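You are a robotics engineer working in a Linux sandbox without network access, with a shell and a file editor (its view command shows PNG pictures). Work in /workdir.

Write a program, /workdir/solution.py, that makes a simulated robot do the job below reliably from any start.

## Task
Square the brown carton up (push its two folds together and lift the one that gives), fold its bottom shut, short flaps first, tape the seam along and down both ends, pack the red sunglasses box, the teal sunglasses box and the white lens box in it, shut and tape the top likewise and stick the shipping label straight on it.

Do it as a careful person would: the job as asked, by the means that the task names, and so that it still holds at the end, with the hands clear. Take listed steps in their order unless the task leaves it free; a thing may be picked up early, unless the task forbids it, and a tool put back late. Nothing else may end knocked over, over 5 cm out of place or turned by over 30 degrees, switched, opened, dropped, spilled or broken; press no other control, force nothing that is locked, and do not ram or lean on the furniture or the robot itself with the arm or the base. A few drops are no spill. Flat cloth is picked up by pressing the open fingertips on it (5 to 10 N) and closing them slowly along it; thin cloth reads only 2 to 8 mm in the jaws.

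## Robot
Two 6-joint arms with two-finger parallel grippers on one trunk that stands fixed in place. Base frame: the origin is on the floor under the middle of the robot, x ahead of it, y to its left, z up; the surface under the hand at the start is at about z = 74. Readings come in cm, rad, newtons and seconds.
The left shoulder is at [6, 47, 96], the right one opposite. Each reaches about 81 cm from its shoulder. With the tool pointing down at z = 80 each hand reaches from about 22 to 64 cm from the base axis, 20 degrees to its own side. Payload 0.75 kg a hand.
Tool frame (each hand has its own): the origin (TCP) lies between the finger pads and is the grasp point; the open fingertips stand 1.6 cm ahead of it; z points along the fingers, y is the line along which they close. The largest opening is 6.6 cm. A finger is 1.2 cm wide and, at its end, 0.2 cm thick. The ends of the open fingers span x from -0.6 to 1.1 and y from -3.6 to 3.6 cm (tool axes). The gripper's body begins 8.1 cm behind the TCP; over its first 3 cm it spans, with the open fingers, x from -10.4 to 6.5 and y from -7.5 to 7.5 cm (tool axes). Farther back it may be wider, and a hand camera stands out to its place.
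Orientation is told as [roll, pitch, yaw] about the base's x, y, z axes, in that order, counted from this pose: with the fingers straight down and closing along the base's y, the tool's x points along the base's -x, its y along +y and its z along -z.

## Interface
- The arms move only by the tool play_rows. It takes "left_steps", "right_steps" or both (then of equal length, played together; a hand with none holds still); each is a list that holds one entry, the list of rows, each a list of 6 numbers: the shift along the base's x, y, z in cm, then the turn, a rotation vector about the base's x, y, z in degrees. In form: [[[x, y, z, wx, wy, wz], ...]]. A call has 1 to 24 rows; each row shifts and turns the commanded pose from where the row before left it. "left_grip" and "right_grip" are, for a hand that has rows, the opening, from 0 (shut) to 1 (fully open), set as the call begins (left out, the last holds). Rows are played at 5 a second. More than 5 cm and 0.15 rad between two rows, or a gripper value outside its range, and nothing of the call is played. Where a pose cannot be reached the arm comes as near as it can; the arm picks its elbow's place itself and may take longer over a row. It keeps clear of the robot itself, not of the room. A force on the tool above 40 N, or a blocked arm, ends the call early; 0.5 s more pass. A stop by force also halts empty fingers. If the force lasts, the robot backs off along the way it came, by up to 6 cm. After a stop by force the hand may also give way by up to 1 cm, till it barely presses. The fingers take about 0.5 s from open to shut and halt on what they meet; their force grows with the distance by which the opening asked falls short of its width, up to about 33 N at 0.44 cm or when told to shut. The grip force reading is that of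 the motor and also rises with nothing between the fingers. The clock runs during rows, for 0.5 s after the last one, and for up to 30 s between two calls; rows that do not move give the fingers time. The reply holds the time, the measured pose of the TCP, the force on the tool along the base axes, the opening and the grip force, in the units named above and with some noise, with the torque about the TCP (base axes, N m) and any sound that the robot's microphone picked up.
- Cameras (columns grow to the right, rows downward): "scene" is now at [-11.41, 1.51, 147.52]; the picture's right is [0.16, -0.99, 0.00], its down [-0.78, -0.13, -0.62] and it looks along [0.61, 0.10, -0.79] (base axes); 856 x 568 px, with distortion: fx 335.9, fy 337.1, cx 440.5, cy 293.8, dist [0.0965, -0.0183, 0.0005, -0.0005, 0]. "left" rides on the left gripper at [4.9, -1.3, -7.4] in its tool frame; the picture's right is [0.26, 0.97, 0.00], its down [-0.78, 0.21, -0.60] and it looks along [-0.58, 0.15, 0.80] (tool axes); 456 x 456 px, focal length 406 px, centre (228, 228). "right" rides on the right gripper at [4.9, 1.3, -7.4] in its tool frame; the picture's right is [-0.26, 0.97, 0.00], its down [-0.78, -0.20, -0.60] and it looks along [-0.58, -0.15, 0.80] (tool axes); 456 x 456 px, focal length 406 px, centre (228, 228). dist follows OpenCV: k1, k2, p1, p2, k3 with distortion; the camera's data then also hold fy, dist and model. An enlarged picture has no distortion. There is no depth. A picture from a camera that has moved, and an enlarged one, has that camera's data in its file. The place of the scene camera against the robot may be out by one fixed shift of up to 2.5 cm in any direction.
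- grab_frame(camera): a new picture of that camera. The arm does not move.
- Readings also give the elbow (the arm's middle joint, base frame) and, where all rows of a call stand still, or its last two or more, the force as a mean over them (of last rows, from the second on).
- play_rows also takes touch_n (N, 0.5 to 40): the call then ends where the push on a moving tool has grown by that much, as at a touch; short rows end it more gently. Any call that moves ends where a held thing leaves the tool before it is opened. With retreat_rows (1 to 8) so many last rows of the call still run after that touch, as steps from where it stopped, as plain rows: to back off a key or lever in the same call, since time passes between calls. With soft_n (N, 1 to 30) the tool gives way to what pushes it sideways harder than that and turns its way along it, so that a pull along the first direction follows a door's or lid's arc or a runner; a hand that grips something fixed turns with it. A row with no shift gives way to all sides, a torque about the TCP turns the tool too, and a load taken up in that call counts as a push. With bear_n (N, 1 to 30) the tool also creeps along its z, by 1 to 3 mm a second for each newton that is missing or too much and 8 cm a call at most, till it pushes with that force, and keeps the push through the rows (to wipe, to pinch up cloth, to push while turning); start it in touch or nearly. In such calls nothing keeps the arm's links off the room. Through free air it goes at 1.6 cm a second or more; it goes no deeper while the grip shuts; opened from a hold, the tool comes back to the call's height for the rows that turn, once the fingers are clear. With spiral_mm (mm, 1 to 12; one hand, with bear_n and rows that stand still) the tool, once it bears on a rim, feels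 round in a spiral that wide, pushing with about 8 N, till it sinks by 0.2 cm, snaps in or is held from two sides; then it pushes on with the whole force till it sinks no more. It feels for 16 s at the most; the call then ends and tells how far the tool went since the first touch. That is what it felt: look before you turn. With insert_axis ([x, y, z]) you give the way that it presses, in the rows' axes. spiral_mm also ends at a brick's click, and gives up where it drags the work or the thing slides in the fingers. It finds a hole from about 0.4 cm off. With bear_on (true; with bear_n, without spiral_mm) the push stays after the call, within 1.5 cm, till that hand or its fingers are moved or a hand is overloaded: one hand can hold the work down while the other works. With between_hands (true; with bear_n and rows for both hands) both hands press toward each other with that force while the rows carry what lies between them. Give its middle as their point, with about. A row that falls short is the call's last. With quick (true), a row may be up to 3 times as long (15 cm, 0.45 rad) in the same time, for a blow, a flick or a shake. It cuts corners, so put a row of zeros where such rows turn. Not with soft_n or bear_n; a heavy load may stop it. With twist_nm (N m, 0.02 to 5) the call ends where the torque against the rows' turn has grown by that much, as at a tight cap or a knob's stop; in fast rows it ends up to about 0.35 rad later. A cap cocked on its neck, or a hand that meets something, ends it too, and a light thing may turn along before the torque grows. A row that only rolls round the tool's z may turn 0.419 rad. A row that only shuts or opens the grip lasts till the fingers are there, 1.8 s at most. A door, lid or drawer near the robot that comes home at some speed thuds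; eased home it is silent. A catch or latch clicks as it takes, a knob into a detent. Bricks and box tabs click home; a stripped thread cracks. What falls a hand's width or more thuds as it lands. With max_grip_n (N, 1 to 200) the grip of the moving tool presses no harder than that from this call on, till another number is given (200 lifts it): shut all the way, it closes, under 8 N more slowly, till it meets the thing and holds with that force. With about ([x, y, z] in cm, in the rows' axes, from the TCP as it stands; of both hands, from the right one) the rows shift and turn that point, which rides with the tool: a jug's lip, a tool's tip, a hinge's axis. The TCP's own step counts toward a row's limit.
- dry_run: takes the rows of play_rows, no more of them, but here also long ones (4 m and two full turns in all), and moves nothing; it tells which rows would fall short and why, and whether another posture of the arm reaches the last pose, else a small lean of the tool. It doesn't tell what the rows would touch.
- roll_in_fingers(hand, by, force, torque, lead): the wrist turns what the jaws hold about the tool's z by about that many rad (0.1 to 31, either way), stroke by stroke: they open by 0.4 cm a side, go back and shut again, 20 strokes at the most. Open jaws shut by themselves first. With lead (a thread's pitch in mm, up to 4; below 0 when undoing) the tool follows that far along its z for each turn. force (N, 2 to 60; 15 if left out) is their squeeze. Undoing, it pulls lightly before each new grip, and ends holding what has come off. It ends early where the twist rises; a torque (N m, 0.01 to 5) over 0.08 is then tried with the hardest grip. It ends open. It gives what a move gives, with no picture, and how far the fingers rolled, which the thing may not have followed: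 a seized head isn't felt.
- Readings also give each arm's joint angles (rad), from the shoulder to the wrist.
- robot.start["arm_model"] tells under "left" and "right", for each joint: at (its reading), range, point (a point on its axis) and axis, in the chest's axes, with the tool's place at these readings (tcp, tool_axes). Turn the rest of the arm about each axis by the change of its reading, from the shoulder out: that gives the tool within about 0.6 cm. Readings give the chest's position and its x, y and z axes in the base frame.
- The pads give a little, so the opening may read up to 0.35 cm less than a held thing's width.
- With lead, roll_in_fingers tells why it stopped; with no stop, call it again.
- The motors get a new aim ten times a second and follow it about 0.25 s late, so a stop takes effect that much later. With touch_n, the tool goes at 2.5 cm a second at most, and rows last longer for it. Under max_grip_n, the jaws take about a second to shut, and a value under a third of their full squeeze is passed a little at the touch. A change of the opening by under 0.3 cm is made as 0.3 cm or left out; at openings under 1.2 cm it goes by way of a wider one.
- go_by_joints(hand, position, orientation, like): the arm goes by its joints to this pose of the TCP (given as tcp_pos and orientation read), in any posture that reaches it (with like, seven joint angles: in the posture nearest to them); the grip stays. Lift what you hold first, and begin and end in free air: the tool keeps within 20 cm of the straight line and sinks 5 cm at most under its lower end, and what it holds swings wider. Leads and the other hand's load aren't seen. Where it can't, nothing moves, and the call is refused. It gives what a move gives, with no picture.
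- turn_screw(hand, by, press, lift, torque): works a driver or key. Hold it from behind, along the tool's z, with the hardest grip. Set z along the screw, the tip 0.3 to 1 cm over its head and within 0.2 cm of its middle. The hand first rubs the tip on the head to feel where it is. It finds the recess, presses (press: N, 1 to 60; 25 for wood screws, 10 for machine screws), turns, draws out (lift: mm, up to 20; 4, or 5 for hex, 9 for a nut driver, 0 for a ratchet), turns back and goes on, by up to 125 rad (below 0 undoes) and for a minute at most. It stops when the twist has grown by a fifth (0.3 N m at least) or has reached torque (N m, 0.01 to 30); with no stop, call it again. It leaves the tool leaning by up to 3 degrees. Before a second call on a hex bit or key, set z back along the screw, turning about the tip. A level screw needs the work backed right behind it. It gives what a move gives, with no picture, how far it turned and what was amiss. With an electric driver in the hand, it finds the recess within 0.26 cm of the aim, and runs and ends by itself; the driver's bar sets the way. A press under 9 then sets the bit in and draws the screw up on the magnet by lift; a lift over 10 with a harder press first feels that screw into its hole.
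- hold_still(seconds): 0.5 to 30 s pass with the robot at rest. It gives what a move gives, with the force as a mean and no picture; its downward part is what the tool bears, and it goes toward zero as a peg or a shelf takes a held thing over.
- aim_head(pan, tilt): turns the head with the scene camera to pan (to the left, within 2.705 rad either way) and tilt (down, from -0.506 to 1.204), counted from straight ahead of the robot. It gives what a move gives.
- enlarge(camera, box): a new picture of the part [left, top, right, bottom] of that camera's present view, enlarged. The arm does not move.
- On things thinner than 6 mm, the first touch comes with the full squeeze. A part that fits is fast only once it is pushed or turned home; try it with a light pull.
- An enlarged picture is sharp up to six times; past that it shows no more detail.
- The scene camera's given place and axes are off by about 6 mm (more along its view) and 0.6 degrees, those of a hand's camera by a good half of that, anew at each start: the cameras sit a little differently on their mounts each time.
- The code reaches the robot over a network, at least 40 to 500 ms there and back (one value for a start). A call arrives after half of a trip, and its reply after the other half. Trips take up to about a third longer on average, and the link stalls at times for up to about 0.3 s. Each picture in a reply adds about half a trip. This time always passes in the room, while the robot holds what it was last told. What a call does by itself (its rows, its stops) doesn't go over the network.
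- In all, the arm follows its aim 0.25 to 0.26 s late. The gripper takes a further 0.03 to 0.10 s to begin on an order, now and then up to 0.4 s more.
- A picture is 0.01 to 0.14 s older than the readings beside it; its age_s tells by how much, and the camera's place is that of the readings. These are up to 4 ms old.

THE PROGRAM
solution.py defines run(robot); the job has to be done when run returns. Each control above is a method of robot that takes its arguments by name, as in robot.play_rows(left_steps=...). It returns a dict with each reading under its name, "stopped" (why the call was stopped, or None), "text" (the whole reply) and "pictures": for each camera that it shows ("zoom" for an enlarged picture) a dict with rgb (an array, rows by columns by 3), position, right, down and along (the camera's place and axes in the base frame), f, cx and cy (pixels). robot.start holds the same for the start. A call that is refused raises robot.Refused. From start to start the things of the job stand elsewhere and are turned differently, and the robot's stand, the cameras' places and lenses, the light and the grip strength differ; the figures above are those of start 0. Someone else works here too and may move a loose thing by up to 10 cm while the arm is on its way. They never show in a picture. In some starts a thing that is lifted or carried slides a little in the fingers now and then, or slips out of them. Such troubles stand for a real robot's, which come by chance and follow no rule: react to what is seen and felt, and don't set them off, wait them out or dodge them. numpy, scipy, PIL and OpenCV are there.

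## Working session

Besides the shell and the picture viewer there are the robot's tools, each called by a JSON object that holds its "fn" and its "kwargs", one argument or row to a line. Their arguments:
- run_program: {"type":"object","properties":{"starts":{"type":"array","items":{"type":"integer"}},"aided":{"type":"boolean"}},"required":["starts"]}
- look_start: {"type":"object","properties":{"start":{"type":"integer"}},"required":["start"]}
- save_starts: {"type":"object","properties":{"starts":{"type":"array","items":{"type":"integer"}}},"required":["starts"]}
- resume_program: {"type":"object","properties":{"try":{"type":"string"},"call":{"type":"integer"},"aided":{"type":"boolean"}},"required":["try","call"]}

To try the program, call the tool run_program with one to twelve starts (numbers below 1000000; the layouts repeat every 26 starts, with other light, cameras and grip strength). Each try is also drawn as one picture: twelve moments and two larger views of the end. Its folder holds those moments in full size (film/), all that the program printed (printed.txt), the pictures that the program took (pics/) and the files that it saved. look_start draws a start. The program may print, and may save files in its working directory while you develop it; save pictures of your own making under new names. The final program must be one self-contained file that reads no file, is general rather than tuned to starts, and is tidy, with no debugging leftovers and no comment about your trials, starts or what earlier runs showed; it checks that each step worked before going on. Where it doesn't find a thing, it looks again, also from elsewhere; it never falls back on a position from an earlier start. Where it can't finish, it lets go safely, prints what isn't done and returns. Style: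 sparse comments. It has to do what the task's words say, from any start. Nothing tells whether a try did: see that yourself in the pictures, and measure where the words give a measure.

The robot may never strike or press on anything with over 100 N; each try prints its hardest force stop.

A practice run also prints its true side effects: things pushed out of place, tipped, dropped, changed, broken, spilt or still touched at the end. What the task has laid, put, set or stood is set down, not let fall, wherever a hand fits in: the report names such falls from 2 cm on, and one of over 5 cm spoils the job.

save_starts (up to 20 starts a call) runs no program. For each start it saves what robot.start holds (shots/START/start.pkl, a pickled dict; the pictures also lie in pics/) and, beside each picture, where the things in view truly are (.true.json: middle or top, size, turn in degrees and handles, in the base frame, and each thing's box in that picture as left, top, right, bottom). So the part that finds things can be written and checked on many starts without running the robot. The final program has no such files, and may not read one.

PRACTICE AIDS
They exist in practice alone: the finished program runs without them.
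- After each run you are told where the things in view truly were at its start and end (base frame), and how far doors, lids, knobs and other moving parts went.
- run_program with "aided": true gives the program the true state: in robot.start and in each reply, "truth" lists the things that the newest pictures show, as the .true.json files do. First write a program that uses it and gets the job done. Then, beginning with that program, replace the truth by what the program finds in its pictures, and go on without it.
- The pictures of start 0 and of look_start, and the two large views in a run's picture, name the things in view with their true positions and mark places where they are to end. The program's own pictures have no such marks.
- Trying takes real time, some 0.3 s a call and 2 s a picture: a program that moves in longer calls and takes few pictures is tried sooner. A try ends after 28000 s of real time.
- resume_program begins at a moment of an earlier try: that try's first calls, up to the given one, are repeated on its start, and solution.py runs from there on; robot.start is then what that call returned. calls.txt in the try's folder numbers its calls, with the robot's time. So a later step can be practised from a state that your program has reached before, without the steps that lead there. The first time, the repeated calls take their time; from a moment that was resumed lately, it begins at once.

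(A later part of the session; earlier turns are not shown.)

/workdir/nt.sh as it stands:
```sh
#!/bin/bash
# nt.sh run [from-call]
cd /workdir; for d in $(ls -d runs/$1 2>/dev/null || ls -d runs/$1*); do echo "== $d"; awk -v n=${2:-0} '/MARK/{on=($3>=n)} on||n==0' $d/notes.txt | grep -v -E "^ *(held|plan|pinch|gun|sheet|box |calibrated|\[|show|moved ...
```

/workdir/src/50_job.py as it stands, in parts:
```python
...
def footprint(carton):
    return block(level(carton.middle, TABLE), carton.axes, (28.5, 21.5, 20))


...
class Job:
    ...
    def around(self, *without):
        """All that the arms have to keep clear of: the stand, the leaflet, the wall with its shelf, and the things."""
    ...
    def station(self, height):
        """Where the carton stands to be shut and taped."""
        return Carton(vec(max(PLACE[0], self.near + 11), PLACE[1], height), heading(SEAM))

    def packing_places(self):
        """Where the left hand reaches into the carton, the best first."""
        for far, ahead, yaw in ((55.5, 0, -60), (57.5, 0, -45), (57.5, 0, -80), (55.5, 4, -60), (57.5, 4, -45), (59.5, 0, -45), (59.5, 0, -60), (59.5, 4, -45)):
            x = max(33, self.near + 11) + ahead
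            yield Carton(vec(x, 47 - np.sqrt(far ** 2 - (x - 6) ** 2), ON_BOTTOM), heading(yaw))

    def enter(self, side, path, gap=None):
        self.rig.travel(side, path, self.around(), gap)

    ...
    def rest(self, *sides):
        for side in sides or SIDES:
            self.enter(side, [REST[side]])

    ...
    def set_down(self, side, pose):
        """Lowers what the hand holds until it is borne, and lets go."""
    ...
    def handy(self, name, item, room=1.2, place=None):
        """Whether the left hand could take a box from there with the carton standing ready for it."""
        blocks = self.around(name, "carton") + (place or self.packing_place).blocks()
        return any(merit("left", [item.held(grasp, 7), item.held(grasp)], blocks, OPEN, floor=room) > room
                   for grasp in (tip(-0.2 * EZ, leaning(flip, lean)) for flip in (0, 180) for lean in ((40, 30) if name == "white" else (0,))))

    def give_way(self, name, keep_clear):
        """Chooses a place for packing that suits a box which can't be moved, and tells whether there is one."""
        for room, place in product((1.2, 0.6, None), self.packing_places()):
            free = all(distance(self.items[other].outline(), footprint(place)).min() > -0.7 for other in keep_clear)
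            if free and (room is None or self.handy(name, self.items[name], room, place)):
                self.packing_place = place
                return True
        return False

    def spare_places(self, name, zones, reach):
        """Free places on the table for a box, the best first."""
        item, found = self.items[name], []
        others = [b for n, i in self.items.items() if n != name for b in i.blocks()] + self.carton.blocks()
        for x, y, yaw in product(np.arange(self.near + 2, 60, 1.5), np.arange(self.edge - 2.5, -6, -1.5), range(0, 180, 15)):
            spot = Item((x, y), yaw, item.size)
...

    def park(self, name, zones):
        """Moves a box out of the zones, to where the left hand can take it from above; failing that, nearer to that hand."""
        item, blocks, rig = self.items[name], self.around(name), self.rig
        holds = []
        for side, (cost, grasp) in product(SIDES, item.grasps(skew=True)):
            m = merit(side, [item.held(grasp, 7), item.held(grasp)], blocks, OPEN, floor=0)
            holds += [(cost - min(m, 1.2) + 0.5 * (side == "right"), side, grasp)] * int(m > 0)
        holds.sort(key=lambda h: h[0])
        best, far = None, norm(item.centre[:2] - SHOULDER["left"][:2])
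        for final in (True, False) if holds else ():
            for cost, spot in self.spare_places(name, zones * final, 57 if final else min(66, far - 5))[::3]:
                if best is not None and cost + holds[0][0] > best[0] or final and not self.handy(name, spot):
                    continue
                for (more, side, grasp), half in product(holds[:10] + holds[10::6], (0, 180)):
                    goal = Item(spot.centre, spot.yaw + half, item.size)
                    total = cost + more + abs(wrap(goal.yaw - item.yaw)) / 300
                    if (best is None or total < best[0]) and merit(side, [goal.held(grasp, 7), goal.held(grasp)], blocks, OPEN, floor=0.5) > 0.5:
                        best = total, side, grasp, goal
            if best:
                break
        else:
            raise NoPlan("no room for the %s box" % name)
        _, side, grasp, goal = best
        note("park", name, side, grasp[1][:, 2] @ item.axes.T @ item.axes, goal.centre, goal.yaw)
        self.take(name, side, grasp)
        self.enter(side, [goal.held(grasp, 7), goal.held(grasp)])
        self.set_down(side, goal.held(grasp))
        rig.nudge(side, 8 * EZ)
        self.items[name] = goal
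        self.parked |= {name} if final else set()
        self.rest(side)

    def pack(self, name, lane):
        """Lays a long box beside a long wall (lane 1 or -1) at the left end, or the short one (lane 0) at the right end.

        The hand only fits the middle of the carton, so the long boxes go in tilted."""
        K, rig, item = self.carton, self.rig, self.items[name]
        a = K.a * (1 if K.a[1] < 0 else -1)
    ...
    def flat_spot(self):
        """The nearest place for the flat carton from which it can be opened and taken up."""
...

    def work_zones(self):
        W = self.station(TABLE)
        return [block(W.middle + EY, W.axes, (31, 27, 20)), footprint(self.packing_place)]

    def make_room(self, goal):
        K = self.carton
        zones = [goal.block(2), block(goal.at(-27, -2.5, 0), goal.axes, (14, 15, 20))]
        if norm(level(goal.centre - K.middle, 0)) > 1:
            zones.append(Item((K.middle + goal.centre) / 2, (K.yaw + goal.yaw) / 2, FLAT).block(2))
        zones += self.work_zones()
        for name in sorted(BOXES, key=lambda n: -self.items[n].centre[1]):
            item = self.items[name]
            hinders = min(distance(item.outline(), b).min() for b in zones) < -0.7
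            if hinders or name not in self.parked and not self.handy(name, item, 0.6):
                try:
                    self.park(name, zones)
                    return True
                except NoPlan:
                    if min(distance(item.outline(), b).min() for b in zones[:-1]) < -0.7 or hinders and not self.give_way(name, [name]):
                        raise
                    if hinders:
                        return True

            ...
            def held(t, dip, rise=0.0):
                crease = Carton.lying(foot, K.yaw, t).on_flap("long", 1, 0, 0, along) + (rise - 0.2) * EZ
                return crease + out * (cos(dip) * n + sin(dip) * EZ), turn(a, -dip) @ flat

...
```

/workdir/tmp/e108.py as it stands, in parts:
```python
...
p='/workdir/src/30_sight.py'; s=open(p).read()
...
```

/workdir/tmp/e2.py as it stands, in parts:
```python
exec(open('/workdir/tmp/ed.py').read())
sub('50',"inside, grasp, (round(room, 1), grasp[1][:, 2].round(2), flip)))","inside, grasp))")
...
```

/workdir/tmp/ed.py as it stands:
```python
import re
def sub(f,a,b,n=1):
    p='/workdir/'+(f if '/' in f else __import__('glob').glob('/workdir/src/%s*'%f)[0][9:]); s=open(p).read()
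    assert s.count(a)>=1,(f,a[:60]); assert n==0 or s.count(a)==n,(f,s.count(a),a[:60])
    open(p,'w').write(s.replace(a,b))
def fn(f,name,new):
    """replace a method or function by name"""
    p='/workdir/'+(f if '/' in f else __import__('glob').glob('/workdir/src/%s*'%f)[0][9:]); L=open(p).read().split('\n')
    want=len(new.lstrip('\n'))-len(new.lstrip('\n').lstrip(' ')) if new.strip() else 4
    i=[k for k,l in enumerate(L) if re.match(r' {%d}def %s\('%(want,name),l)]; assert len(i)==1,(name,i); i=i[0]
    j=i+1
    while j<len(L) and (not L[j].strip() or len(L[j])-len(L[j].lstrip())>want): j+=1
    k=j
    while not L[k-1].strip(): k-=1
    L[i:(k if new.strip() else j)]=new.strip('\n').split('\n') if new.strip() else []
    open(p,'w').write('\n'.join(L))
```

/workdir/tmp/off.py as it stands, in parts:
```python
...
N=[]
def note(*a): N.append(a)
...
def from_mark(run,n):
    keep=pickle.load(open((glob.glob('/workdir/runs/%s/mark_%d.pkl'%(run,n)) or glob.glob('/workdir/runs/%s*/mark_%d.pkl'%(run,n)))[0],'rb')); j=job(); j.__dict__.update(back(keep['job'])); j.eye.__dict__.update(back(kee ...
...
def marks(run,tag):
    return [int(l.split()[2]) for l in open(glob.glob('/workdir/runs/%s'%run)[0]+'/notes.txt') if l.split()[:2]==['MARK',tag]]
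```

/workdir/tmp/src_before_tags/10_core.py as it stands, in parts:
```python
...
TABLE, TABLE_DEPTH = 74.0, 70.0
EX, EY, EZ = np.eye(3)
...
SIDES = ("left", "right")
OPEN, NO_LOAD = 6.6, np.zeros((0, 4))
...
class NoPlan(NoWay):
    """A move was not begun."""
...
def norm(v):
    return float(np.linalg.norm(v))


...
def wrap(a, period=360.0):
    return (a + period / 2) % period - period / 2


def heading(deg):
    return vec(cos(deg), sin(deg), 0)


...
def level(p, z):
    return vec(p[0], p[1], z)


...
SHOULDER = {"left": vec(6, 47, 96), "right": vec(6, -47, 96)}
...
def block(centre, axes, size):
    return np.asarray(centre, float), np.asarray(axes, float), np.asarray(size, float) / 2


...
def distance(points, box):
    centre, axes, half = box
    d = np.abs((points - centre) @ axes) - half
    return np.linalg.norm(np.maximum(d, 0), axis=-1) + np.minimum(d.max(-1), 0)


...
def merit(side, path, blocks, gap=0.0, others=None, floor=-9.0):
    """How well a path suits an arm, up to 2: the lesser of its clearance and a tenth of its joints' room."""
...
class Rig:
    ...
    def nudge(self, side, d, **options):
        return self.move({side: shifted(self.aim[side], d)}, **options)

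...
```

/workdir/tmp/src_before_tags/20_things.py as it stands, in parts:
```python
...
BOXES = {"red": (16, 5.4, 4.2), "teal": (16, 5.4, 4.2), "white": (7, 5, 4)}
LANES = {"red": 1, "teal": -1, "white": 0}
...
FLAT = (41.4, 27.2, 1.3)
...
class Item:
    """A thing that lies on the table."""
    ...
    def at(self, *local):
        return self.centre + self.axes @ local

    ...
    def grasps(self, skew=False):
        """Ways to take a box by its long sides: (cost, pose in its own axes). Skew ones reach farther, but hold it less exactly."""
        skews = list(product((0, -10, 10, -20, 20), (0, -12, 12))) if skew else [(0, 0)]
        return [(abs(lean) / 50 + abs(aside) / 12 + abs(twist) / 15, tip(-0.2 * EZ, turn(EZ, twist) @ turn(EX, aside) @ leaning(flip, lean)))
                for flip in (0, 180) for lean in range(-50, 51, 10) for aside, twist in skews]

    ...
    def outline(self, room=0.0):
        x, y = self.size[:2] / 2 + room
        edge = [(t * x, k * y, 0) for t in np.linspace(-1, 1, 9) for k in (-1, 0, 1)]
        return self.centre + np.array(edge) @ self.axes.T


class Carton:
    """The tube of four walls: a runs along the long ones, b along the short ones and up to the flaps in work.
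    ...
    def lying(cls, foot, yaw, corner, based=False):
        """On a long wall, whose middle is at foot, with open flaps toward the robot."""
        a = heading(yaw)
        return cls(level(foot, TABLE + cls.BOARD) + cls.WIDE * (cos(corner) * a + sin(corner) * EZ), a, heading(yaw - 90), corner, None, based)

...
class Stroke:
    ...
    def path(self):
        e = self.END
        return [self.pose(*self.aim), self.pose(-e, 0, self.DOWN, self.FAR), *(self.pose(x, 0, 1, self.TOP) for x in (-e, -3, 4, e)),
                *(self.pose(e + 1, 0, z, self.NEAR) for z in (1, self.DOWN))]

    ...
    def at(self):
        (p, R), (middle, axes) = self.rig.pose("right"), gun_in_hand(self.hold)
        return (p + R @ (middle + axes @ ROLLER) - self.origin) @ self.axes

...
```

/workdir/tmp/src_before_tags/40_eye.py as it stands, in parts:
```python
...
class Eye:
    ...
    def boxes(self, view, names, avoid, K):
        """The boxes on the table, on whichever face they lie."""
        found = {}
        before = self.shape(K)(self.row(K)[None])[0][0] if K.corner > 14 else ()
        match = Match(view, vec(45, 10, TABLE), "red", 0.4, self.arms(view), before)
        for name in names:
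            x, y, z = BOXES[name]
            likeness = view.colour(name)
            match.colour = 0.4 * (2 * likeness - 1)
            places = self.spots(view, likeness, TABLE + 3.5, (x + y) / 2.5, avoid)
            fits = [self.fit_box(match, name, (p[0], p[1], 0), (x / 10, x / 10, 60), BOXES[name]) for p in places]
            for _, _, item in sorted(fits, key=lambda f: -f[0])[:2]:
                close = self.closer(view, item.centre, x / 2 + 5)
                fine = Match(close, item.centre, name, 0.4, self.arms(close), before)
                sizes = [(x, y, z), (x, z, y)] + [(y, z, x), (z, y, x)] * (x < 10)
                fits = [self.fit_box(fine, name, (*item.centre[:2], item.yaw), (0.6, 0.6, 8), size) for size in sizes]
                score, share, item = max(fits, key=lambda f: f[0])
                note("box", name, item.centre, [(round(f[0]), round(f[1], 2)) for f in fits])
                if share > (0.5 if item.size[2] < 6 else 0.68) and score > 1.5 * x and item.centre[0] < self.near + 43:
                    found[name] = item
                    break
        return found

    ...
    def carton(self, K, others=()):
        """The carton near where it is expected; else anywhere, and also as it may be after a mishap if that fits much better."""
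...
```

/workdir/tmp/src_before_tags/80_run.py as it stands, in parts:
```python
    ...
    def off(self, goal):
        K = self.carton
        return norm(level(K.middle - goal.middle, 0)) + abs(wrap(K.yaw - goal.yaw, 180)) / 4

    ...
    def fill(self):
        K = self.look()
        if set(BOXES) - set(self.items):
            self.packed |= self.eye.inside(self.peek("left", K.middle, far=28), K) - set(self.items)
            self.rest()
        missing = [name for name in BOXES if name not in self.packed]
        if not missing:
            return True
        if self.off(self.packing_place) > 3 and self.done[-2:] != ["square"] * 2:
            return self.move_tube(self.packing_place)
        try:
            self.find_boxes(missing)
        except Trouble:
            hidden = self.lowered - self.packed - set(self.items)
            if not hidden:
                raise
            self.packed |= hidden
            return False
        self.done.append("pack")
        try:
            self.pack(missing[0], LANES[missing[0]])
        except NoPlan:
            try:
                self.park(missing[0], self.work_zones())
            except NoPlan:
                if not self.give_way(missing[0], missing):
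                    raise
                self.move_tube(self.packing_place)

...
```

View /workdir/tmp/m.png

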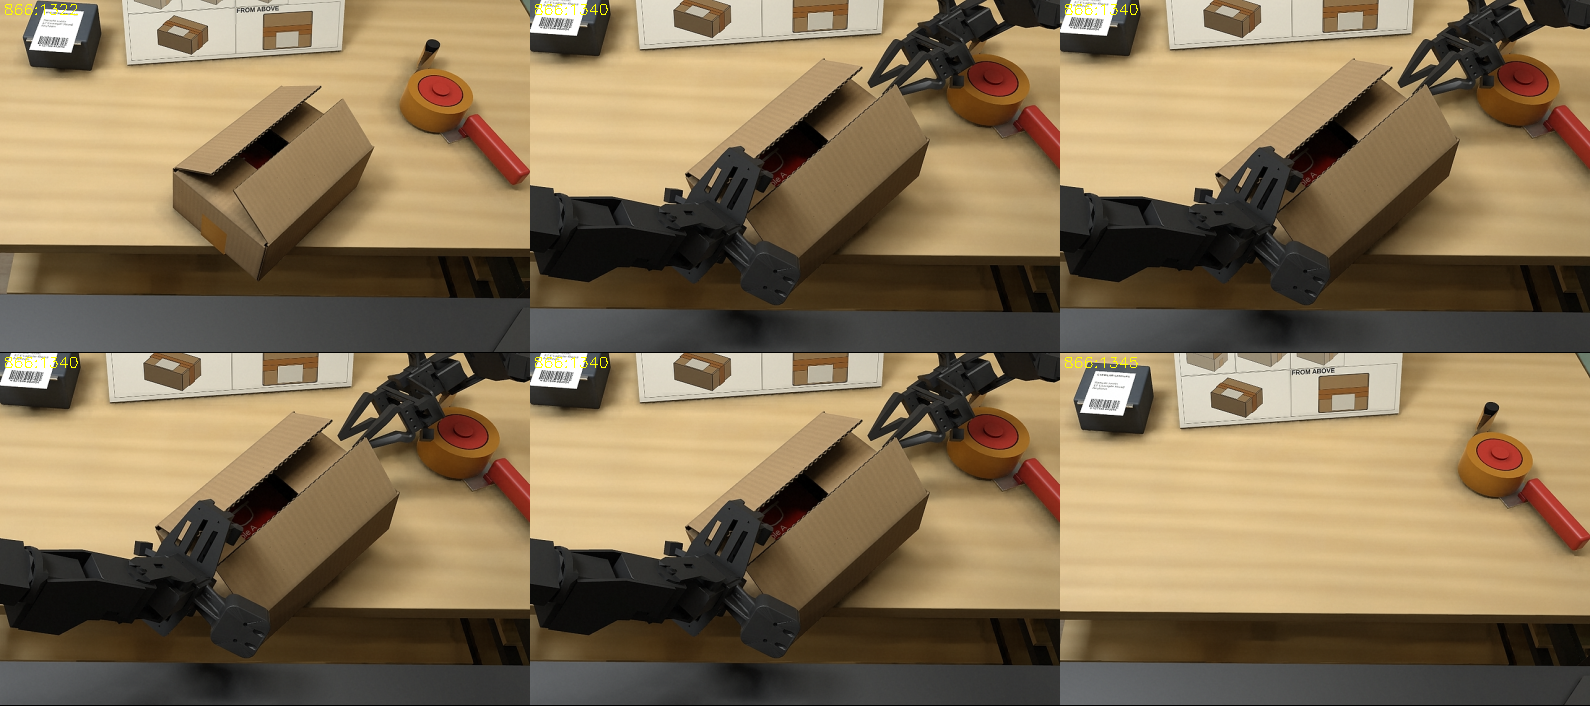

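```bash
cd /workdir && for d in runs/108_start*; do echo -n "${d#runs/} "; grep MARK $d/notes.txt | awk '{print $2}' | uniq -c | awk '{printf "%s:%s ", $2, $1}'; echo; done; echo; for d in runs/10[58]_start*; do awk -v d=$d '/MARK/{m=$2; n=$3; c=0} /LOOK/{l=$0} /pair/{if(m=="tape") print d, n, $0, substr(l,1,75)}' $d/notes.txt; done; W=130 ./nt.sh 108_start66 | grep -E "LOOK|TROUB|tape|park" | sed 's/| truth.*//' | sed -n 4,52p
```

```text
108_start60 calibrate:1 prepare:7 stand:2 shut:7 tape:3 tidy:1 turn_over:3 fill:6 shut:7 tape:2 tidy:1 stick:2 
108_start61 calibrate:1 prepare:5 stand:2 shut:7 tape:2 tidy:1 turn_over:3 fill:6 shut:7 tape:2 tidy:1 stick:2 
108_start62 calibrate:1 prepare:5 stand:2 shut:8 tape:4 tidy:1 turn_over:3 fill:14 
108_start63 calibrate:1 prepare:6 stand:2 shut:7 tape:2 tidy:1 turn_over:3 fill:6 shut:8 tape:2 tidy:1 stick:2 
108_start64 calibrate:1 prepare:11 
108_start65 calibrate:1 prepare:7 stand:2 shut:7 tape:2 tidy:1 turn_over:3 fill:7 shut:7 tape:2 tidy:1 stick:2 
108_start66 calibrate:1 prepare:4 stand:4 shut:9 tape:4 tidy:1 turn_over:3 fill:6 shut:9 tape:8 
108_start67 calibrate:1 prepare:8 stand:2 shut:7 tape:2 tidy:1 turn_over:3 fill:6 shut:7 tape:2 tidy:1 stick:2 
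108_start68 calibrate:1 prepare:8 stand:2 shut:7 tape:2 tidy:1 turn_over:3 fill:7 shut:7 tape:2 tidy:1 stick:2 
108_start69 calibrate:1 prepare:6 stand:2 shut:8 tape:2 tidy:1 turn_over:4 fill:6 shut:7 tape:2 tidy:1 stick:2 
108_start70 calibrate:1 prepare:6 stand:2 shut:7 tape:2 tidy:1 turn_over:3 fill:6 shut:7 tape:3 tidy:1 stick:2 
108_start71 calibrate:1 prepare:4 stand:2 shut:7 tape:4 tidy:1 turn_over:3 fill:10 shut:7 tape:2 tidy:1 stick:3 

runs/105_start25 473    pair 2.0 [(0, 0, 1), (-15, 0, 1)]    LOOK 476 z88 [ 35.5 -13.8 -45.9  89.3  90.   90.   90.   90. ] | truth N
runs/105_start25 1240    pair 1.11 [(0, 0, -1), (-30, 0, 1)]    LOOK 1243 z79 [ 38.  -12.1 -43.2  90.   90.   90.   90.   90. ] | truth 
runs/105_start34 464    pair 2.0 [(0, 0, 1), (-15, 0, 1)]    LOOK 467 z88 [ 36.3 -12.4 -46.8  89.4  84.6  90.1  56.8  53.9] | truth N
runs/105_start36 397    pair 2.0 [(0, 0, 1), (-15, 0, 1)]    LOOK 400 z88 [ 35.7 -14.2 -42.9  89.   85.7  85.   52.3  52. ] | truth N
runs/105_start47 411    pair 2.0 [(0, 0, 1), (-30, 0, 1)]    LOOK 414 z88 [ 40.1 -10.9 -37.6  88.5  83.   88.7  50.4  52.4] | truth N
runs/105_start47 901    pair 1.62 [(0, 0, 1), (-45, 0, 1)]    LOOK 904 z79 [ 39.2 -14.4 -35.1  90.   85.   86.4  53.2  51.4] | truth N
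runs/105_start47 964    pair 1.3 [(-15, 0, 1), (-45, 0, 1)]    LOOK 967 z79 [ 42.6 -12.8 -53.8  90.   85.6  90.5  53.7  53.8] | truth N
runs/105_start47 993    pair 1.3 [(-15, 0, 1), (-45, 0, 1)]    LOOK 996 z79 [ 44.1 -14.9 -56.9  90.   86.9  89.4  46.1  51.6] | truth N
runs/108_start60 441    pair 2.0    LOOK 444 z88 [ 36.5 -12.1 -45.5  89.   85.5  86.6  53.7  54.6] | truth N
runs/108_start62 403    pair 2.0    LOOK 406 z88 [ 35.8 -14.5 -41.5  89.4  84.   85.9  51.3  53.5] | truth N
runs/108_start66 1319    pair 1.8    LOOK 1322 z79 [ 38.4 -14.8 -45.1  90.   84.4  84.9  52.1  53.3] | truth 
runs/108_start66 1341    pair -4.11    LOOK 1346 z79 [ 78.9  -7.8 -80.8  90.   90.6  66.9  51.4  49.8] | truth 
runs/108_start66 1351    pair -5.78    LOOK 1355 z79 [ 79.2  -8.1 -83.9  90.   33.9  78.5  59.4  51.3] | truth 
runs/108_start66 1360    pair -5.92    LOOK 1364 z79 [ 79.3  -8.5 -83.7  90.   33.7  83.   56.6  52. ] | truth 
runs/108_start66 1369    pair -6.17    LOOK 1373 z79 [ 79.2  -9.  -83.9  90.   26.6  84.   60.7  68.7] | truth 
runs/108_start66 1378    pair -4.6    LOOK 1382 z79 [ 79.5  -9.  -84.4  90.   26.4  85.2  62.1  69.3] | truth 
runs/108_start66 1387    pair -4.74    LOOK 1391 z79 [ 79.5  -9.  -84.5  90.   31.4  85.   62.1  70.3] | truth 
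runs/108_start66 1396    pair -5.06    LOOK 1400 z79 [ 79.5  -9.1 -86.   90.   26.3  84.5  65.2  69.4] | truth 
runs/108_start71 457    pair 2.0    LOOK 460 z88 [ 35.4 -12.3 -45.2  89.5  90.   90.   90.   90. ] | truth N
@134 LOOK 137 lies [49.5 -7.5 -85.4 2 0 0 0 0] 
@158 LOOK 163 lies [50.3 -3.7 -87 2 0 0 0 0] 
@171 LOOK 174 lies [50.1 -3.8 -86.7 2 0 0 0 0] 
@236 LOOK 244 lies [53.6 -2.9 -87.3 2 0 0 0 0] 
@316 LOOK 322 lies [54.5 -1.8 -87.7 2 0 0 0 0] 
@383 LOOK 389 z88 [43.2 -6.1 -73.7 40.4 -4.5 1.8 4.9 -1.9] 
@389 LOOK 392 z88 [43.2 -6 -75.2 41.7 -1.1 3.1 4.6 -0.6] 
@408 LOOK 412 z88 [39.4 -14 -42.1 85.9 2.8 -5.3 0.6 -0] 
@426 LOOK 430 z88 [39.6 -11.6 -49.7 88.2 1.4 -4.1 3.5 -2.4] 
@445 LOOK 451 z88 [40.6 -15.3 -36.9 87.6 0 -5.2 2.6 -3.2] 
@461 LOOK 465 z88 [40.1 -15 -37.9 88 49.9 50.2 1.1 -3.2] 
@477 LOOK 481 z88 [39.9 -14.7 -38.6 88.3 79.2 84.1 0.9 -2.9] 
@501 LOOK 505 z88 [39.2 -14.3 -39 89.2 81.7 92 2.1 40] 
@522 LOOK 527 z88 [38.9 -14.2 -43 89.7 87.2 88.1 43.1 38.1] 
@536 LOOK 540 z88 [39.6 -13.3 -44.6 89.5 86.3 89.9 54 54.9] 
@540 LOOK 543 z88 [39.6 -13.4 -44.3 89.9 86.4 87.5 58.6 53.2] 
 tape [0 0 0 0 0 0 0 0 0 0 0 0] [0 0 0] [0 0 0]
@679 LOOK 683 z88 [39.5 -13.5 -43.1 89.9 90 90 90 90] 
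 tape [1 1 1 1 1 1 1 1 1 1 1 1] [1 1 1] [1 1 0]
@826 LOOK 830 z88 [40 -14.2 -44.5 89.9 90 90 90 90] 
 tape [1 1 1 1 1 1 1 1 1 1 1 1] [1 1 1] [1 1 0]
@967 LOOK 971 z88 [41.5 -15.3 -40.2 89.9 90 90 90 90] 
 tape [1 1 1 1 1 1 1 1 1 1 1 1] [1 1 1] [1 1 1]
@976 LOOK 980 z88 [41.6 -15.3 -39.6 89.9 90 90 90 90] 
@982 LOOK 985 z88 [41.5 -15.3 -39.8 89.9 90 90 90 90] 
@1009 LOOK 1012 lies [44.4 -11.6 -45.8 90 0 0 0 0] 
@1028 LOOK 1032 z79 [41 -16.2 -37.1 90 1.8 1.2 2.4 -3.4] 
@1033 LOOK 1036 z79 [41 -16.1 -37 90 2.7 -0.1 1 -2.5] 
@1050 LOOK 1055 z79 [40.4 4.3 -59 90 1.5 0.1 1.7 -2.4] 
@1078 LOOK 1082 z79 [39.3 5.9 -59.1 90 3.8 -6.4 2.4 -3.2] 
@1108 LOOK 1112 z79 [38.2 6.9 -60.1 90 4.6 -2.9 2.6 -1.8] 
@1130 LOOK 1134 z79 [40.9 4.7 -58.8 90 4.8 -3.3 3.9 0.8] 
@1162 LOOK 1166 z79 [41.6 3.7 -59.6 90 5.3 -2.2 3.2 -1.7] 
@1170 LOOK 1173 z79 [41.9 3.6 -59.6 90 2 -2 3.4 0.9] 
@1188 LOOK 1192 z79 [41.5 -12.5 -47 90 0.4 -0.4 0.9 -1.8] 
@1206 LOOK 1210 z79 [40.9 -12.6 -48 90 0.3 -4.3 2 -1.8] 
@1225 LOOK 1230 z79 [40.5 -15.4 -37.5 90 2.5 -3.5 0.9 -1.7] 
@1240 LOOK 1244 z79 [39.9 -15.2 -38.9 90 51.6 52.5 2.9 -2.5] 
@1255 LOOK 1259 z79 [39.8 -15 -39.2 90 73.2 75 1.4 -2.1] 
@1279 LOOK 1284 z79 [38.8 -14.9 -41.3 90 83.4 88.1 1.6 40.4] 
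@1301 LOOK 1306 z79 [38.4 -14.9 -45.2 90 86.6 91.2 42.8 42] 
@1315 LOOK 1319 z79 [38.4 -14.8 -45.1 90 84.8 85.6 50.6 54.9] 
@1319 LOOK 1322 z79 [38.4 -14.8 -45.1 90 84.4 84.9 52.1 53.3] 
 tape [0 0 0 0 0 0 0 0 0 0 0 0] [0 0 0] [0 0 0]
@1341 LOOK 1346 z79 [78.9 -7.8 -80.8 90 90.6 66.9 51.4 49.8] 
 tape [0 0 0 0 0 0 0 0 0 0 0 0] [0 0 0] [0 0 0]
 TROUBLE 1347 the arms find no way to work together there
@1351 LOOK 1355 z79 [79.2 -8.1 -83.9 90 33.9 78.5 59.4 51.3] 
 tape [0 0 0 0 0 0 0 0 0 0 0 0] [0 0 0] [0 0 0]
```

```bash
cd /workdir && awk '/MARK fill 855/,/MARK fill 909/' runs/108_start62/notes.txt | cut -c1-160; grep -n "^FEEDER\|^LABEL\|FEEDER" src/[12]*.py; sed -n 110,124p src/40_eye.py; grep -h "box white" runs/10[58]_start*/notes.txt | awk '{$1="";$2="";print}' | sed 's/.*\] \[(/(/' | awk -F'[(),]' '{print $2, $3}' | sort -n | uniq -c | awk '{printf "%s/%s ", $2, $3}' | fold -w 200; python3 tmp/pp.py 2 800 108.62:861 108.62:864
```

```text
   MARK fill 855 t=1864
   carton 0.79
   LOOK 860 z79 [ 37.    2.2 -59.9  90.    5.1  -4.2   1.4  -3.7] | truth None None {}
   plan left 2.0
   inside {'red': 42.75, 'teal': 0.0, 'white': 0.0}
   box teal [40.63 25.66 76.1 ] [(58, 0.61), (49, 0.52)]
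   box white [68.53 17.37 76.  ] [(24, 0.6), (16, 0.47), (12, 0.4), (15, 0.5)]
   plan left 2.0
   reach [-0.22 -0.18 -0.  ]
   moved? teal [ 0.07 -0.71 -6.13] 33 28
   gap teal 5.35
   show inside 883
   set down [ 1.29  0.48 -0.48]
   MARK fill 887 t=1938
   carton 0.82
   LOOK 891 z79 [ 35.9   3.4 -63.7  90.    4.8  -2.6   0.5  -1.4] | truth None None {}
   plan left 2.0
   inside {'red': 42.75, 'teal': 29.5, 'white': 0.0}
   pair 2.0
   moved? brown [ 0.13 -0.01 -1.69] 106 109
   pinch [0.24, 0.24]
   MARK fill 909 t=1986
src/20_things.py:251:LABEL, LABEL_HEIGHT, LABEL_BITE, FEEDER = (11.4, 7.6, 0), TABLE + 7.5, 1.4, (14.4, 12, 7.6)
src/20_things.py:252:LABEL_BALLS = np.array([(0, 0, 5.5, 3.8), (0, 0, 8.5, 3.8)])

    def spots(self, view, likeness, z, size, avoid=(), within=None):
        """The places over the table, at this height, where a patch of about this size stands out most."""
        xs, ys = np.arange(self.near - 8, self.near + 48, 0.5), np.arange(self.edge - 124, self.edge + 4, 0.5)
        places = np.stack(np.meshgrid(xs, ys, [z], indexing="ij"), -1)[:, :, 0]
        seen = view.at(likeness, places).astype(np.float32)
        for box in avoid:
            seen *= distance(places, box) > 0
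        if within:
            seen *= distance(places, within) < 0
        peaks = blur(seen, 0.7 * size) - 0.7 * blur(seen, 2.2 * size)
        tops = np.argwhere((peaks == ndimage.maximum_filter(peaks, int(2 * size))) & (peaks > max(0.08, 0.4 * peaks.max())))
        return [places[i, j] for i, j in sorted(tops, key=lambda t: -peaks[tuple(t)])[:8]]

    def sheet(self, view, p, yaw):
-6/0.14 -1/0.18 -1/0.27 -1/0.28 -1/0.29 0/0.28 0/0.29 0/0.35 1/0.27 1/0.28 1/0.35 2/0.3 3/0.33 3/0.35 6/0.3 7/0.47 8/0.19 8/0.2 8/0.32 9/0.32 9/0.34 9/0.35 10/0.4 10/0.84 11/0.26 11/0.32 11/0.52 11/0.
79 13/0.32 13/0.45 13/0.82 14/0.81 15/0.35 15/0.37 15/0.78 16/0.6 17/0.42 17/0.44 17/0.84 18/0.83 19/0.47 20/0.48 21/0.52 22/0.41 22/0.49 22/0.54 24/0.6 24/0.62 25/0.54 25/0.82 25/0.83 25/0.84 25/0.85
 26/0.54 26/0.6 26/0.78 26/0.84 26/0.85 27/0.61 27/0.78 27/0.8 28/0.76 28/0.79 28/0.8 28/0.85 29/0.8 30/0.78 30/0.8 30/0.81 30/0.82 31/0.81 31/0.83 31/0.84 31/0.86 31/0.94 32/0.72 32/0.73 32/0.82 32/0
.85 33/0.73 33/0.74 33/0.76 33/0.78 33/0.82 34/0.79 34/0.8 34/0.81 34/0.82 34/0.83 34/0.84 34/0.88 35/0.8 35/0.81 35/0.82 35/0.83 35/0.84 35/0.85 35/0.86 35/0.88 35/0.89 35/0.9 35/0.91 35/0.94 35/0.95
 36/0.8 36/0.81 36/0.82 36/0.83 36/0.84 36/0.86 36/0.87 36/0.88 36/0.89 36/0.9 36/0.91 36/0.94 36/0.95 37/0.79 37/0.8 37/0.81 37/0.82 37/0.87 38/0.81 38/0.83 38/0.84 39/0.84 
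```

```bash
cd /workdir && python3 - <<'EOF'
import glob,re
for f in sorted(glob.glob('runs/1[0][0-9]_start*/notes.txt')+glob.glob('runs/09[0-9]_start*/notes.txt')):
    tag=''
    for l in open(f):
        if 'MARK' in l: tag=l.split()[1:3]
        m=re.match(r'\s*box (\w+) \[(.*?)\] (\[.*\])',l)
        if m:
            fits=eval(m[3]); s,sh=max(fits)
            if 0.5<sh<0.7 and s>(10 if m[1]=='white' else 24) and (m[1]=='white' or sh<0.6): print(f[5:16],tag,m[1],m[2],fits)
EOF
```

```text
102_start12 ['fill', '892'] white 75.03 -1.18 77.5  [(6, 0.44), (2, 0.28), (12, 0.56), (6, 0.36)]
102_start12 ['fill', '916'] white  74.23 -21.98  77.5  [(6, 0.45), (7, 0.44), (6, 0.41), (11, 0.54)]
102_start12 ['fill', '947'] white 75.03 -1.17 77.5  [(7, 0.43), (4, 0.35), (13, 0.57), (11, 0.51)]
102_start12 ['fill', '1032'] white 45.5   9.95 76.   [(14, 0.58), (8, 0.44), (6, 0.32), (5, 0.32)]
102_start9/ ['prepare', '80'] red 33.56 13.35 76.1  [(56, 0.57), (52, 0.61)]
103_start19 ['fill', '614'] white  68.19 -12.85  76.   [(23, 0.59), (18, 0.54), (12, 0.4), (18, 0.57)]
103_start19 ['fill', '627'] white  68.13 -12.76  76.   [(24, 0.61), (18, 0.55), (12, 0.41), (19, 0.6)]
103_start19 ['fill', '639'] white  68.18 -12.85  76.   [(23, 0.6), (12, 0.36), (11, 0.42), (18, 0.58)]
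103_start19 ['fill', '651'] white  68.12 -12.84  76.   [(24, 0.62), (18, 0.55), (12, 0.41), (19, 0.6)]
103_start19 ['fill', '651'] white 54.59  8.54 76.   [(16, 0.61), (15, 0.65), (14, 0.69), (11, 0.58)]
103_start19 ['fill', '663'] white  68.13 -12.79  76.   [(24, 0.62), (18, 0.54), (13, 0.45), (19, 0.61)]
103_start19 ['fill', '675'] white  68.17 -12.82  76.   [(24, 0.62), (12, 0.35), (16, 0.52), (19, 0.6)]
103_start19 ['fill', '687'] white  68.12 -12.79  76.   [(24, 0.62), (17, 0.52), (15, 0.52), (19, 0.59)]
103_start19 ['fill', '687'] white 54.6   8.56 76.   [(16, 0.61), (15, 0.65), (14, 0.73), (11, 0.59)]
105_start34 ['fill', '1097'] white 41.75 17.08 76.   [(16, 0.6), (12, 0.51), (9, 0.42), (9, 0.44)]
105_start45 ['fill', '693'] white 57.43 11.47 76.   [(26, 0.6), (16, 0.37), (17, 0.44), (15, 0.4)]
108_start61 ['prepare', '80'] red 34.06 13.15 76.1  [(56, 0.56), (53, 0.65)]
108_start62 ['fill', '801'] white 70.89 15.61 76.   [(22, 0.54), (22, 0.61), (17, 0.52), (11, 0.36)]
108_start62 ['fill', '801'] white 45.09 25.09 76.   [(27, 0.61), (20, 0.5), (14, 0.39), (15, 0.52)]
108_start62 ['fill', '855'] white 68.53 17.37 76.   [(24, 0.6), (16, 0.47), (12, 0.4), (15, 0.5)]
108_start62 ['fill', '909'] white 68.55 17.38 76.   [(24, 0.6), (16, 0.45), (12, 0.4), (15, 0.5)]
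108_start62 ['fill', '934'] white 68.54 17.37 76.   [(24, 0.6), (16, 0.47), (12, 0.41), (15, 0.5)]
108_start62 ['fill', '961'] white 68.59 17.35 76.   [(24, 0.6), (16, 0.46), (11, 0.38), (15, 0.5)]
108_start62 ['fill', '988'] white 68.54 17.33 76.   [(24, 0.6), (16, 0.47), (12, 0.41), (15, 0.5)]
108_start62 ['fill', '1015'] white 68.56 17.34 76.   [(24, 0.6), (14, 0.4), (12, 0.4), (16, 0.51)]
108_start62 ['fill', '1042'] white 69.27 15.5  76.5  [(20, 0.48), (21, 0.59), (16, 0.5), (9, 0.32)]
108_start62 ['fill', '1069'] white 69.28 15.52 76.5  [(21, 0.52), (22, 0.6), (16, 0.49), (10, 0.34)]
108_start62 ['fill', '1096'] white 68.53 17.37 76.   [(24, 0.6), (16, 0.47), (12, 0.41), (15, 0.5)]
108_start62 ['fill', '1123'] white 68.55 17.33 76.   [(24, 0.6), (14, 0.4), (11, 0.4), (15, 0.5)]
108_start71 ['fill', '717'] white  68.16 -12.94  76.   [(24, 0.62), (12, 0.35), (15, 0.53), (21, 0.66)]
108_start71 ['fill', '741'] white 37.49 31.13 76.   [(26, 0.54), (18, 0.41), (14, 0.36), (15, 0.4)]
108_start71 ['fill', '774'] white 72.76 -8.76 77.5  [(11, 0.32), (10, 0.39), (11, 0.51), (9, 0.44)]
108_start71 ['fill', '774'] white 36.58 30.53 76.   [(25, 0.54), (14, 0.27), (12, 0.3), (15, 0.42)]
108_start71 ['fill', '886'] white 72.73 -8.74 77.5  [(9, 0.32), (10, 0.39), (11, 0.52), (8, 0.44)]
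```

```bash
cd /workdir && cat > tmp/e3.py <<'EOF'
exec(open('/workdir/tmp/ed.py').read())
sub('40','if share > (0.5 if item.size[2] < 6 else 0.68) and score','if share > (0.68 if name == "white" or item.size[2] > 6 else 0.5) and score')
fn('50','give_way','''    def give_way(self, name, keep_clear):
        """Chooses another place for packing that suits a box which can't be moved, and tells whether there is one."""
        for room, place in product((1.2, 0.6, None), self.other_places(keep_clear)):
            if room is None or self.handy(name, self.items[name], room, place):
                self.packing_place = place
                return True
        return False

    def other_places(self, keep_clear):
        """The places for packing, besides the chosen one, where none of these boxes lies."""
        now = self.packing_place
        return [place for place in self.packing_places() if norm(place.middle - now.middle) + abs(place.yaw - now.yaw) > 0.5
                and all(distance(self.items[name].outline(), footprint(place)).min() > -0.7 for name in keep_clear)]
''')
EOF
python3 tmp/e3.py; sed -n 186,212p src/50_job.py; grep -n -A14 "^def first_of" src/*.py; cat tmp/fake.py | head -40; ls -d runs/1*_start* | sed 's/.*start//' | sort -un | tr '\n' ' '
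```

```text
        rig.grip(side, OPEN)
        rig.load[side] = NO_LOAD

    def handy(self, name, item, room=1.2, place=None):
        """Whether the left hand could take a box from there with the carton standing ready for it."""
        blocks = self.around(name, "carton") + (place or self.packing_place).blocks()
        return any(merit("left", [item.held(grasp, 7), item.held(grasp)], blocks, OPEN, floor=room) > room
                   for grasp in (tip(-0.2 * EZ, leaning(flip, lean)) for flip in (0, 180) for lean in ((40, 30) if name == "white" else (0,))))

    def give_way(self, name, keep_clear):
        """Chooses another place for packing that suits a box which can't be moved, and tells whether there is one."""
        for room, place in product((1.2, 0.6, None), self.other_places(keep_clear)):
            if room is None or self.handy(name, self.items[name], room, place):
                self.packing_place = place
                return True
        return False

    def other_places(self, keep_clear):
        """The places for packing, besides the chosen one, where none of these boxes lies."""
        now = self.packing_place
        return [place for place in self.packing_places() if norm(place.middle - now.middle) + abs(place.yaw - now.yaw) > 0.5
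                and all(distance(self.items[name].outline(), footprint(place)).min() > -0.7 for name in keep_clear)]

    def spare_places(self, name, zones, reach):
        """Free places on the table for a box, the best first."""
        item, found = self.items[name], []
        others = [b for n, i in self.items.items() if n != name for b in i.blocks()] + self.carton.blocks()
src/10_core.py:38:def first_of(action, choices):
src/10_core.py-39-    """Does an action with the first of the choices for which there is a plan."""
src/10_core.py-40-    for choice in choices[:-1]:
src/10_core.py-41-        with suppress(NoPlan):
src/10_core.py-42-            return action(*choice)
src/10_core.py-43-    return action(*choices[-1])
src/10_core.py-44-
src/10_core.py-45-
src/10_core.py-46-# ---------------------------------------------------------------- geometry
src/10_core.py-47-
src/10_core.py-48-def vec(*v):
src/10_core.py-49-    return np.array(v, float)
src/10_core.py-50-
src/10_core.py-51-
src/10_core.py-52-def norm(v):
"""offline robot: perfect tracking, truth frozen; for checking plans"""
import numpy as np, pickle, json, glob
from scipy.spatial.transform import Rotation
class Fake:
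    class Refused(Exception): pass
    def __init__(s, S, k):
        s.S=S; s.start=pickle.load(open(f'/workdir/shots/{k}/start.pkl','rb')); s.st=dict(s.start); s.n=0
        T={}
        for f in glob.glob(f'/workdir/shots/{k}/pics/*.true.json'):
            d=json.load(open(f)); d=d if isinstance(d,list) else d.get('things',d)
            for t in d: T[t['name']]=t
        s.st['truth']=s.start['truth']=list(T.values()); s.st['text']=''; s.st['stopped']=None
        s.st['pictures']=dict(s.start['pictures'],zoom=None)
    def pose(s,side): return np.array(s.st[side+'_tcp_pos']), Rotation.from_euler('xyz',s.st[side+'_orientation']).as_matrix()@s.S.DOWN
    def q(s,side):
        q=np.degrees(np.delete(s.st[side+'_joint angles'],2)); return q*[-1,1,1,-1,1,-1] if side=='left' else q
    def put(s,side,p,R,like):
        S=s.S; both,spare=S.postures(side,p,R); q=min((like+S.wrap(c-like) for c in both),key=lambda c:np.abs(c-like)[3:].sum())
        if spare<0 or (q<S.LIMITS[:,0]-1).any() or (q>S.LIMITS[:,1]+1).any(): print('      !! limit',side,p.round(1),q.round(),round(spare,1))
        s.st[side+'_tcp_pos']=p; s.st[side+'_orientation']=Rotation.from_matrix(R@S.DOWN).as_euler('xyz')
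        s.st[side+'_joint angles']=np.radians(np.insert(q*[-1,1,1,-1,1,-1] if side=='left' else q,2,0))
    def play_rows(s,**kw):
        s.st=dict(s.st,stopped=None); s.n+=1
        for side in('left','right'):
            if side+'_grip' in kw: s.st[side+'_finger_gap']=6.6*kw[side+'_grip']
            for r in kw.get(side+'_steps',[[]])[0]:
                assert np.linalg.norm(r[:3])<=5 and np.linalg.norm(r[3:])<=8.59,r
                p,R=s.pose(side); p=p+r[:3]; R=s.S.spin(r[3:])@R
                if 'touch_n' in kw and (p+1.6*R[:,2])[2]<74: s.st['stopped']='touch'; break
                s.put(side,p,R,s.q(side))
        return s.st
    def go_by_joints(s,hand,position,orientation,like):
        s.st=dict(s.st,stopped=None); q=np.degrees(np.delete(like,2)); q=q*[-1,1,1,-1,1,-1] if hand=='left' else q
        print('      hop',hand,s.q(hand).round(),q.round())
        s.put(hand,np.array(position),Rotation.from_euler('xyz',orientation).as_matrix()@s.S.DOWN,q); return s.st
    def grab_frame(s,**k): return s.st
    enlarge=hold_still=aim_head=grab_frame
0 1 2 3 4 5 6 7 8 9 10 11 12 13 14 15 16 17 18 19 20 21 22 23 24 25 26 27 28 29 30 33 34 36 41 42 45 47 49 54 60 61 62 63 64 65 66 67 68 69 70 71 
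```

```bash
cd /workdir && cat > tmp/e4.py <<'EOF'
exec(open('/workdir/tmp/ed.py').read())
fn('50','park','''    def park(self, name, zones):
        """Moves a box out of the zones, to where the left hand can take it from above once the carton stands ready.

        Failing that it goes nearer to that hand, or else to where it suits another place for packing."""
        item, blocks, rig = self.items[name], self.around(name), self.rig
        holds = []
        for side, (cost, grasp) in product(SIDES, item.grasps(skew=True)):
            m = merit(side, [item.held(grasp, 7), item.held(grasp)], blocks, OPEN, floor=0)
            holds += [(cost - min(m, 1.2) + 0.5 * (side == "right"), side, grasp)] * int(m > 0)
        holds.sort(key=lambda h: h[0])
        best, nearer = None, min(66, norm(item.centre[:2] - SHOULDER["left"][:2]) - 5)
        for place in [self.packing_place, None, *self.other_places(self.parked & set(self.items) - {name})] if holds else ():
            spots = self.spare_places(name, zones + [footprint(place)], 57) if place else self.spare_places(name, [], nearer) * int(nearer > 45)
            for cost, spot in spots[::1 + min(2, len(spots) // 100)]:
                if best is not None and cost + holds[0][0] > best[0] or place and not self.handy(name, spot, 1.2, place):
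                    continue
                for (more, side, grasp), half in product(holds[:10] + holds[10::6], (0, 180)):
                    goal = Item(spot.centre, spot.yaw + half, item.size)
                    total = cost + more + abs(wrap(goal.yaw - item.yaw)) / 300
                    if (best is None or total < best[0]) and merit(side, [goal.held(grasp, 7), goal.held(grasp)], blocks, OPEN, floor=0.5) > 0.5:
                        best = total, side, grasp, goal
            if best:
                break
        else:
            raise NoPlan("no room for the %s box" % name)
        _, side, grasp, goal = best
        note("park", name, side, goal.centre, goal.yaw, place and (place.middle, place.yaw))
        self.take(name, side, grasp)
        self.enter(side, [goal.held(grasp, 7), goal.held(grasp)])
        self.set_down(side, goal.held(grasp))
        rig.nudge(side, 8 * EZ)
        self.items[name] = goal
        if place:
            self.parked.add(name)
            self.packing_place = place
        self.rest(side)
''')
fn('50','work_zones','''    def work_zone(self):
        W = self.station(TABLE)
        return block(W.middle + EY, W.axes, (31, 27, 20))
''')
fn('50','make_room','''    def make_room(self, goal):
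        """Moves one box that lies in the way or out of reach, and tells whether there was one."""
        K = self.carton
        zones = [goal.block(2), block(goal.at(-27, -2.5, 0), goal.axes, (14, 15, 20)), self.work_zone()]
        if norm(level(goal.centre - K.middle, 0)) > 1:
            zones.append(Item((K.middle + goal.centre) / 2, (K.yaw + goal.yaw) / 2, FLAT).block(2))
        for name in sorted(BOXES, key=lambda n: -self.items[n].centre[1]):
            item = self.items[name]
            now, later = (min(distance(item.outline(), b).min() for b in these) < -0.7 for these in (zones, [footprint(self.packing_place)]))
            if now or later or name not in self.parked and not self.handy(name, item, 0.6):
                try:
                    self.park(name, zones)
                    return True
                except NoPlan:
                    if now or later and not self.give_way(name, [name]):
                        raise
''')
sub('80','self.park(missing[0], self.work_zones())','self.park(missing[0], [self.work_zone()])')
EOF
python3 tmp/e4.py; grep -n "work_zone" src/*.py
cat > tmp/h2.py <<'EOF'
"""offline make_room + fill planning, with perturbed layouts: h2.py part seeds"""
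exec(open('/workdir/tmp/off.py').read())
import os
part,seeds=int(sys.argv[1]),[int(s) for s in sys.argv[2].split(',')]
only=[int(s) for s in sys.argv[3].split(',')] if len(sys.argv)>3 else None
runs={}
for d in sorted(glob.glob('/workdir/runs/10[2-8]_start*')):
    r=os.path.basename(d); k=int(r.split('start')[1])%26
    try: m=marks(r,'prepare')
    except Exception: continue
    if len(m)>1: runs[k]=(r,m[1])
def stub(j):
    def take(name,side,grasp): j.items.pop(name)
    j.take=take; j.enter=j.set_down=j.rest=lambda *a,**k:None
    for f in ('nudge','move','settle','touch','grip'): setattr(j.rig,f,lambda *a,**k:None)
    j.rig.aim=j.rig.aim
for k in sorted(runs)[part::2] if only is None else only:
  for seed in seeds:
    j=from_mark(*runs[k]); stub(j); dice=np.random.default_rng(100*k+seed); t0=time.time(); out=[]
    if seed:
        for name in dice.permutation(list(BOXES))[:1+seed%2]:
            it=j.items[name]
            for _ in range(200):
                new=Item(it.centre[:2]+dice.uniform(3,10)*heading(dice.uniform(0,360))[:2],it.yaw+dice.uniform(-20,20),it.size); rim=new.outline()
                others=[b for n,i in j.items.items() if n!=name for b in i.blocks()]+j.carton.blocks()
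                if min(distance(rim,b).min() for b in others)>0.8 and rim[:,0].min()>max(j.near,20) and rim[:,1].max()<j.edge and rim[:,0].max()<j.near+44: j.items[name]=new; break
    start={n:(j.items[n].centre[:2].round().tolist(),round(j.items[n].yaw)) for n in BOXES}
    try:
        for i in range(12):
            N.clear(); el,goal=j.flat_spot()
            if j.make_room(goal): out+=[n[1][0]+('' if n[5] else '~') for n in N if n[0]=='park']; continue
            if not el: break
            out.append('drag'); j.carton=Carton.lying(goal.centre+j.carton.foot-j.carton.middle,goal.yaw,2); j.carton=Carton.lying(j.carton.foot+level(goal.centre-j.carton.middle,0),goal.yaw,2)
            if out.count('drag')>3: break
        out.append('|')
        for name in BOXES:
            for i in range(4):
                P=j.packing_place; j.carton=Carton(P.middle,P.a); N.clear()
                try: j.pack(name,LANES[name]); out.append('%s%.1f'%(name[0].upper(),[n for n in N if n[0]=='plan'][0][2])); break
                except NoPlan:
                    try: j.park(name,[j.work_zone()]); out.append('p')
                    except NoPlan:
                        if not j.give_way(name,[n for n in BOXES if n in j.items]): raise
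                        out.append('y')
            else: raise NoPlan('loop')
    except Trouble as t: out.append('FAIL %s %s'%(t,start))
    P=j.packing_place; idx=[i for i,p in enumerate(j.packing_places()) if norm(p.middle-P.middle)+abs(p.yaw-P.yaw)<0.5]
    print(k,seed,'edge %.0f near %.0f'%(j.edge,j.near),'P',idx,' '.join(out),'%ds'%(time.time()-t0),flush=True)
EOF
(timeout 560 python3 tmp/h2.py 0 0 > tmp/h2a.txt 2>&1 &); timeout 560 python3 tmp/h2.py 1 0 > tmp/h2b.txt 2>&1; sleep 5; cat tmp/h2a.txt tmp/h2b.txt
```

```text
src/50_job.py:316:    def work_zone(self):
src/50_job.py:323:        zones = [goal.block(2), block(goal.at(-27, -2.5, 0), goal.axes, (14, 15, 20)), self.work_zone()]
src/80_run.py:204:                self.park(missing[0], [self.work_zone()])
Traceback (most recent call last):
  File "/workdir/tmp/h2.py", line 19, in <module>
    j=from_mark(*runs[k]); stub(j); dice=np.random.default_rng(100*k+seed); t0=time.time(); out=[]
                           ~~~~^^^
  File "/workdir/tmp/h2.py", line 16, in stub
    j.rig.aim=j.rig.aim
    ^^^^^^^^^
AttributeError: property 'aim' of 'Rig' object has no setter
Traceback (most recent call last):
  File "/workdir/tmp/h2.py", line 19, in <module>
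    j=from_mark(*runs[k]); stub(j); dice=np.random.default_rng(100*k+seed); t0=time.time(); out=[]
                           ~~~~^^^
  File "/workdir/tmp/h2.py", line 16, in stub
    j.rig.aim=j.rig.aim
    ^^^^^^^^^
AttributeError: property 'aim' of 'Rig' object has no setter
```

```bash
cd /workdir && sed -i '/j.rig.aim=j.rig.aim/d' tmp/h2.py; export OMP_NUM_THREADS=1; (timeout 560 python3 tmp/h2.py 0 0 > tmp/h2a.txt 2>&1 &); timeout 560 python3 tmp/h2.py 1 0 > tmp/h2b.txt 2>&1; sleep 15; cat tmp/h2a.txt tmp/h2b.txt
```

```text
0 0 edge 50 near 25 P [0] t r drag | R2.0 T2.0 W1.3 5s
2 0 edge 36 near 26 P [0] r w drag | R2.0 T1.9 W1.4 4s
Traceback (most recent call last):
  File "/workdir/tmp/h2.py", line 30, in <module>
    if j.make_room(goal): out+=[n[1][0]+('' if n[5] else '~') for n in N if n[0]=='park']; continue
       ~~~~~~~~~~~^^^^^^
  File "<string>", line 1657, in make_room
  File "<string>", line 1350, in footprint
AttributeError: 'NoneType' object has no attribute 'middle'
1 0 edge 40 near 26 P [0] t r w drag | R2.0 T1.9 W1.3 6s
3 0 edge 35 near 20 P [0] t r w drag | R2.0 T2.0 W1.3 6s
Traceback (most recent call last):
  File "/workdir/tmp/h2.py", line 30, in <module>
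    if j.make_room(goal): out+=[n[1][0]+('' if n[5] else '~') for n in N if n[0]=='park']; continue
       ~~~~~~~~~~~^^^^^^
  File "<string>", line 1657, in make_room
  File "<string>", line 1350, in footprint
AttributeError: 'NoneType' object has no attribute 'middle'
```

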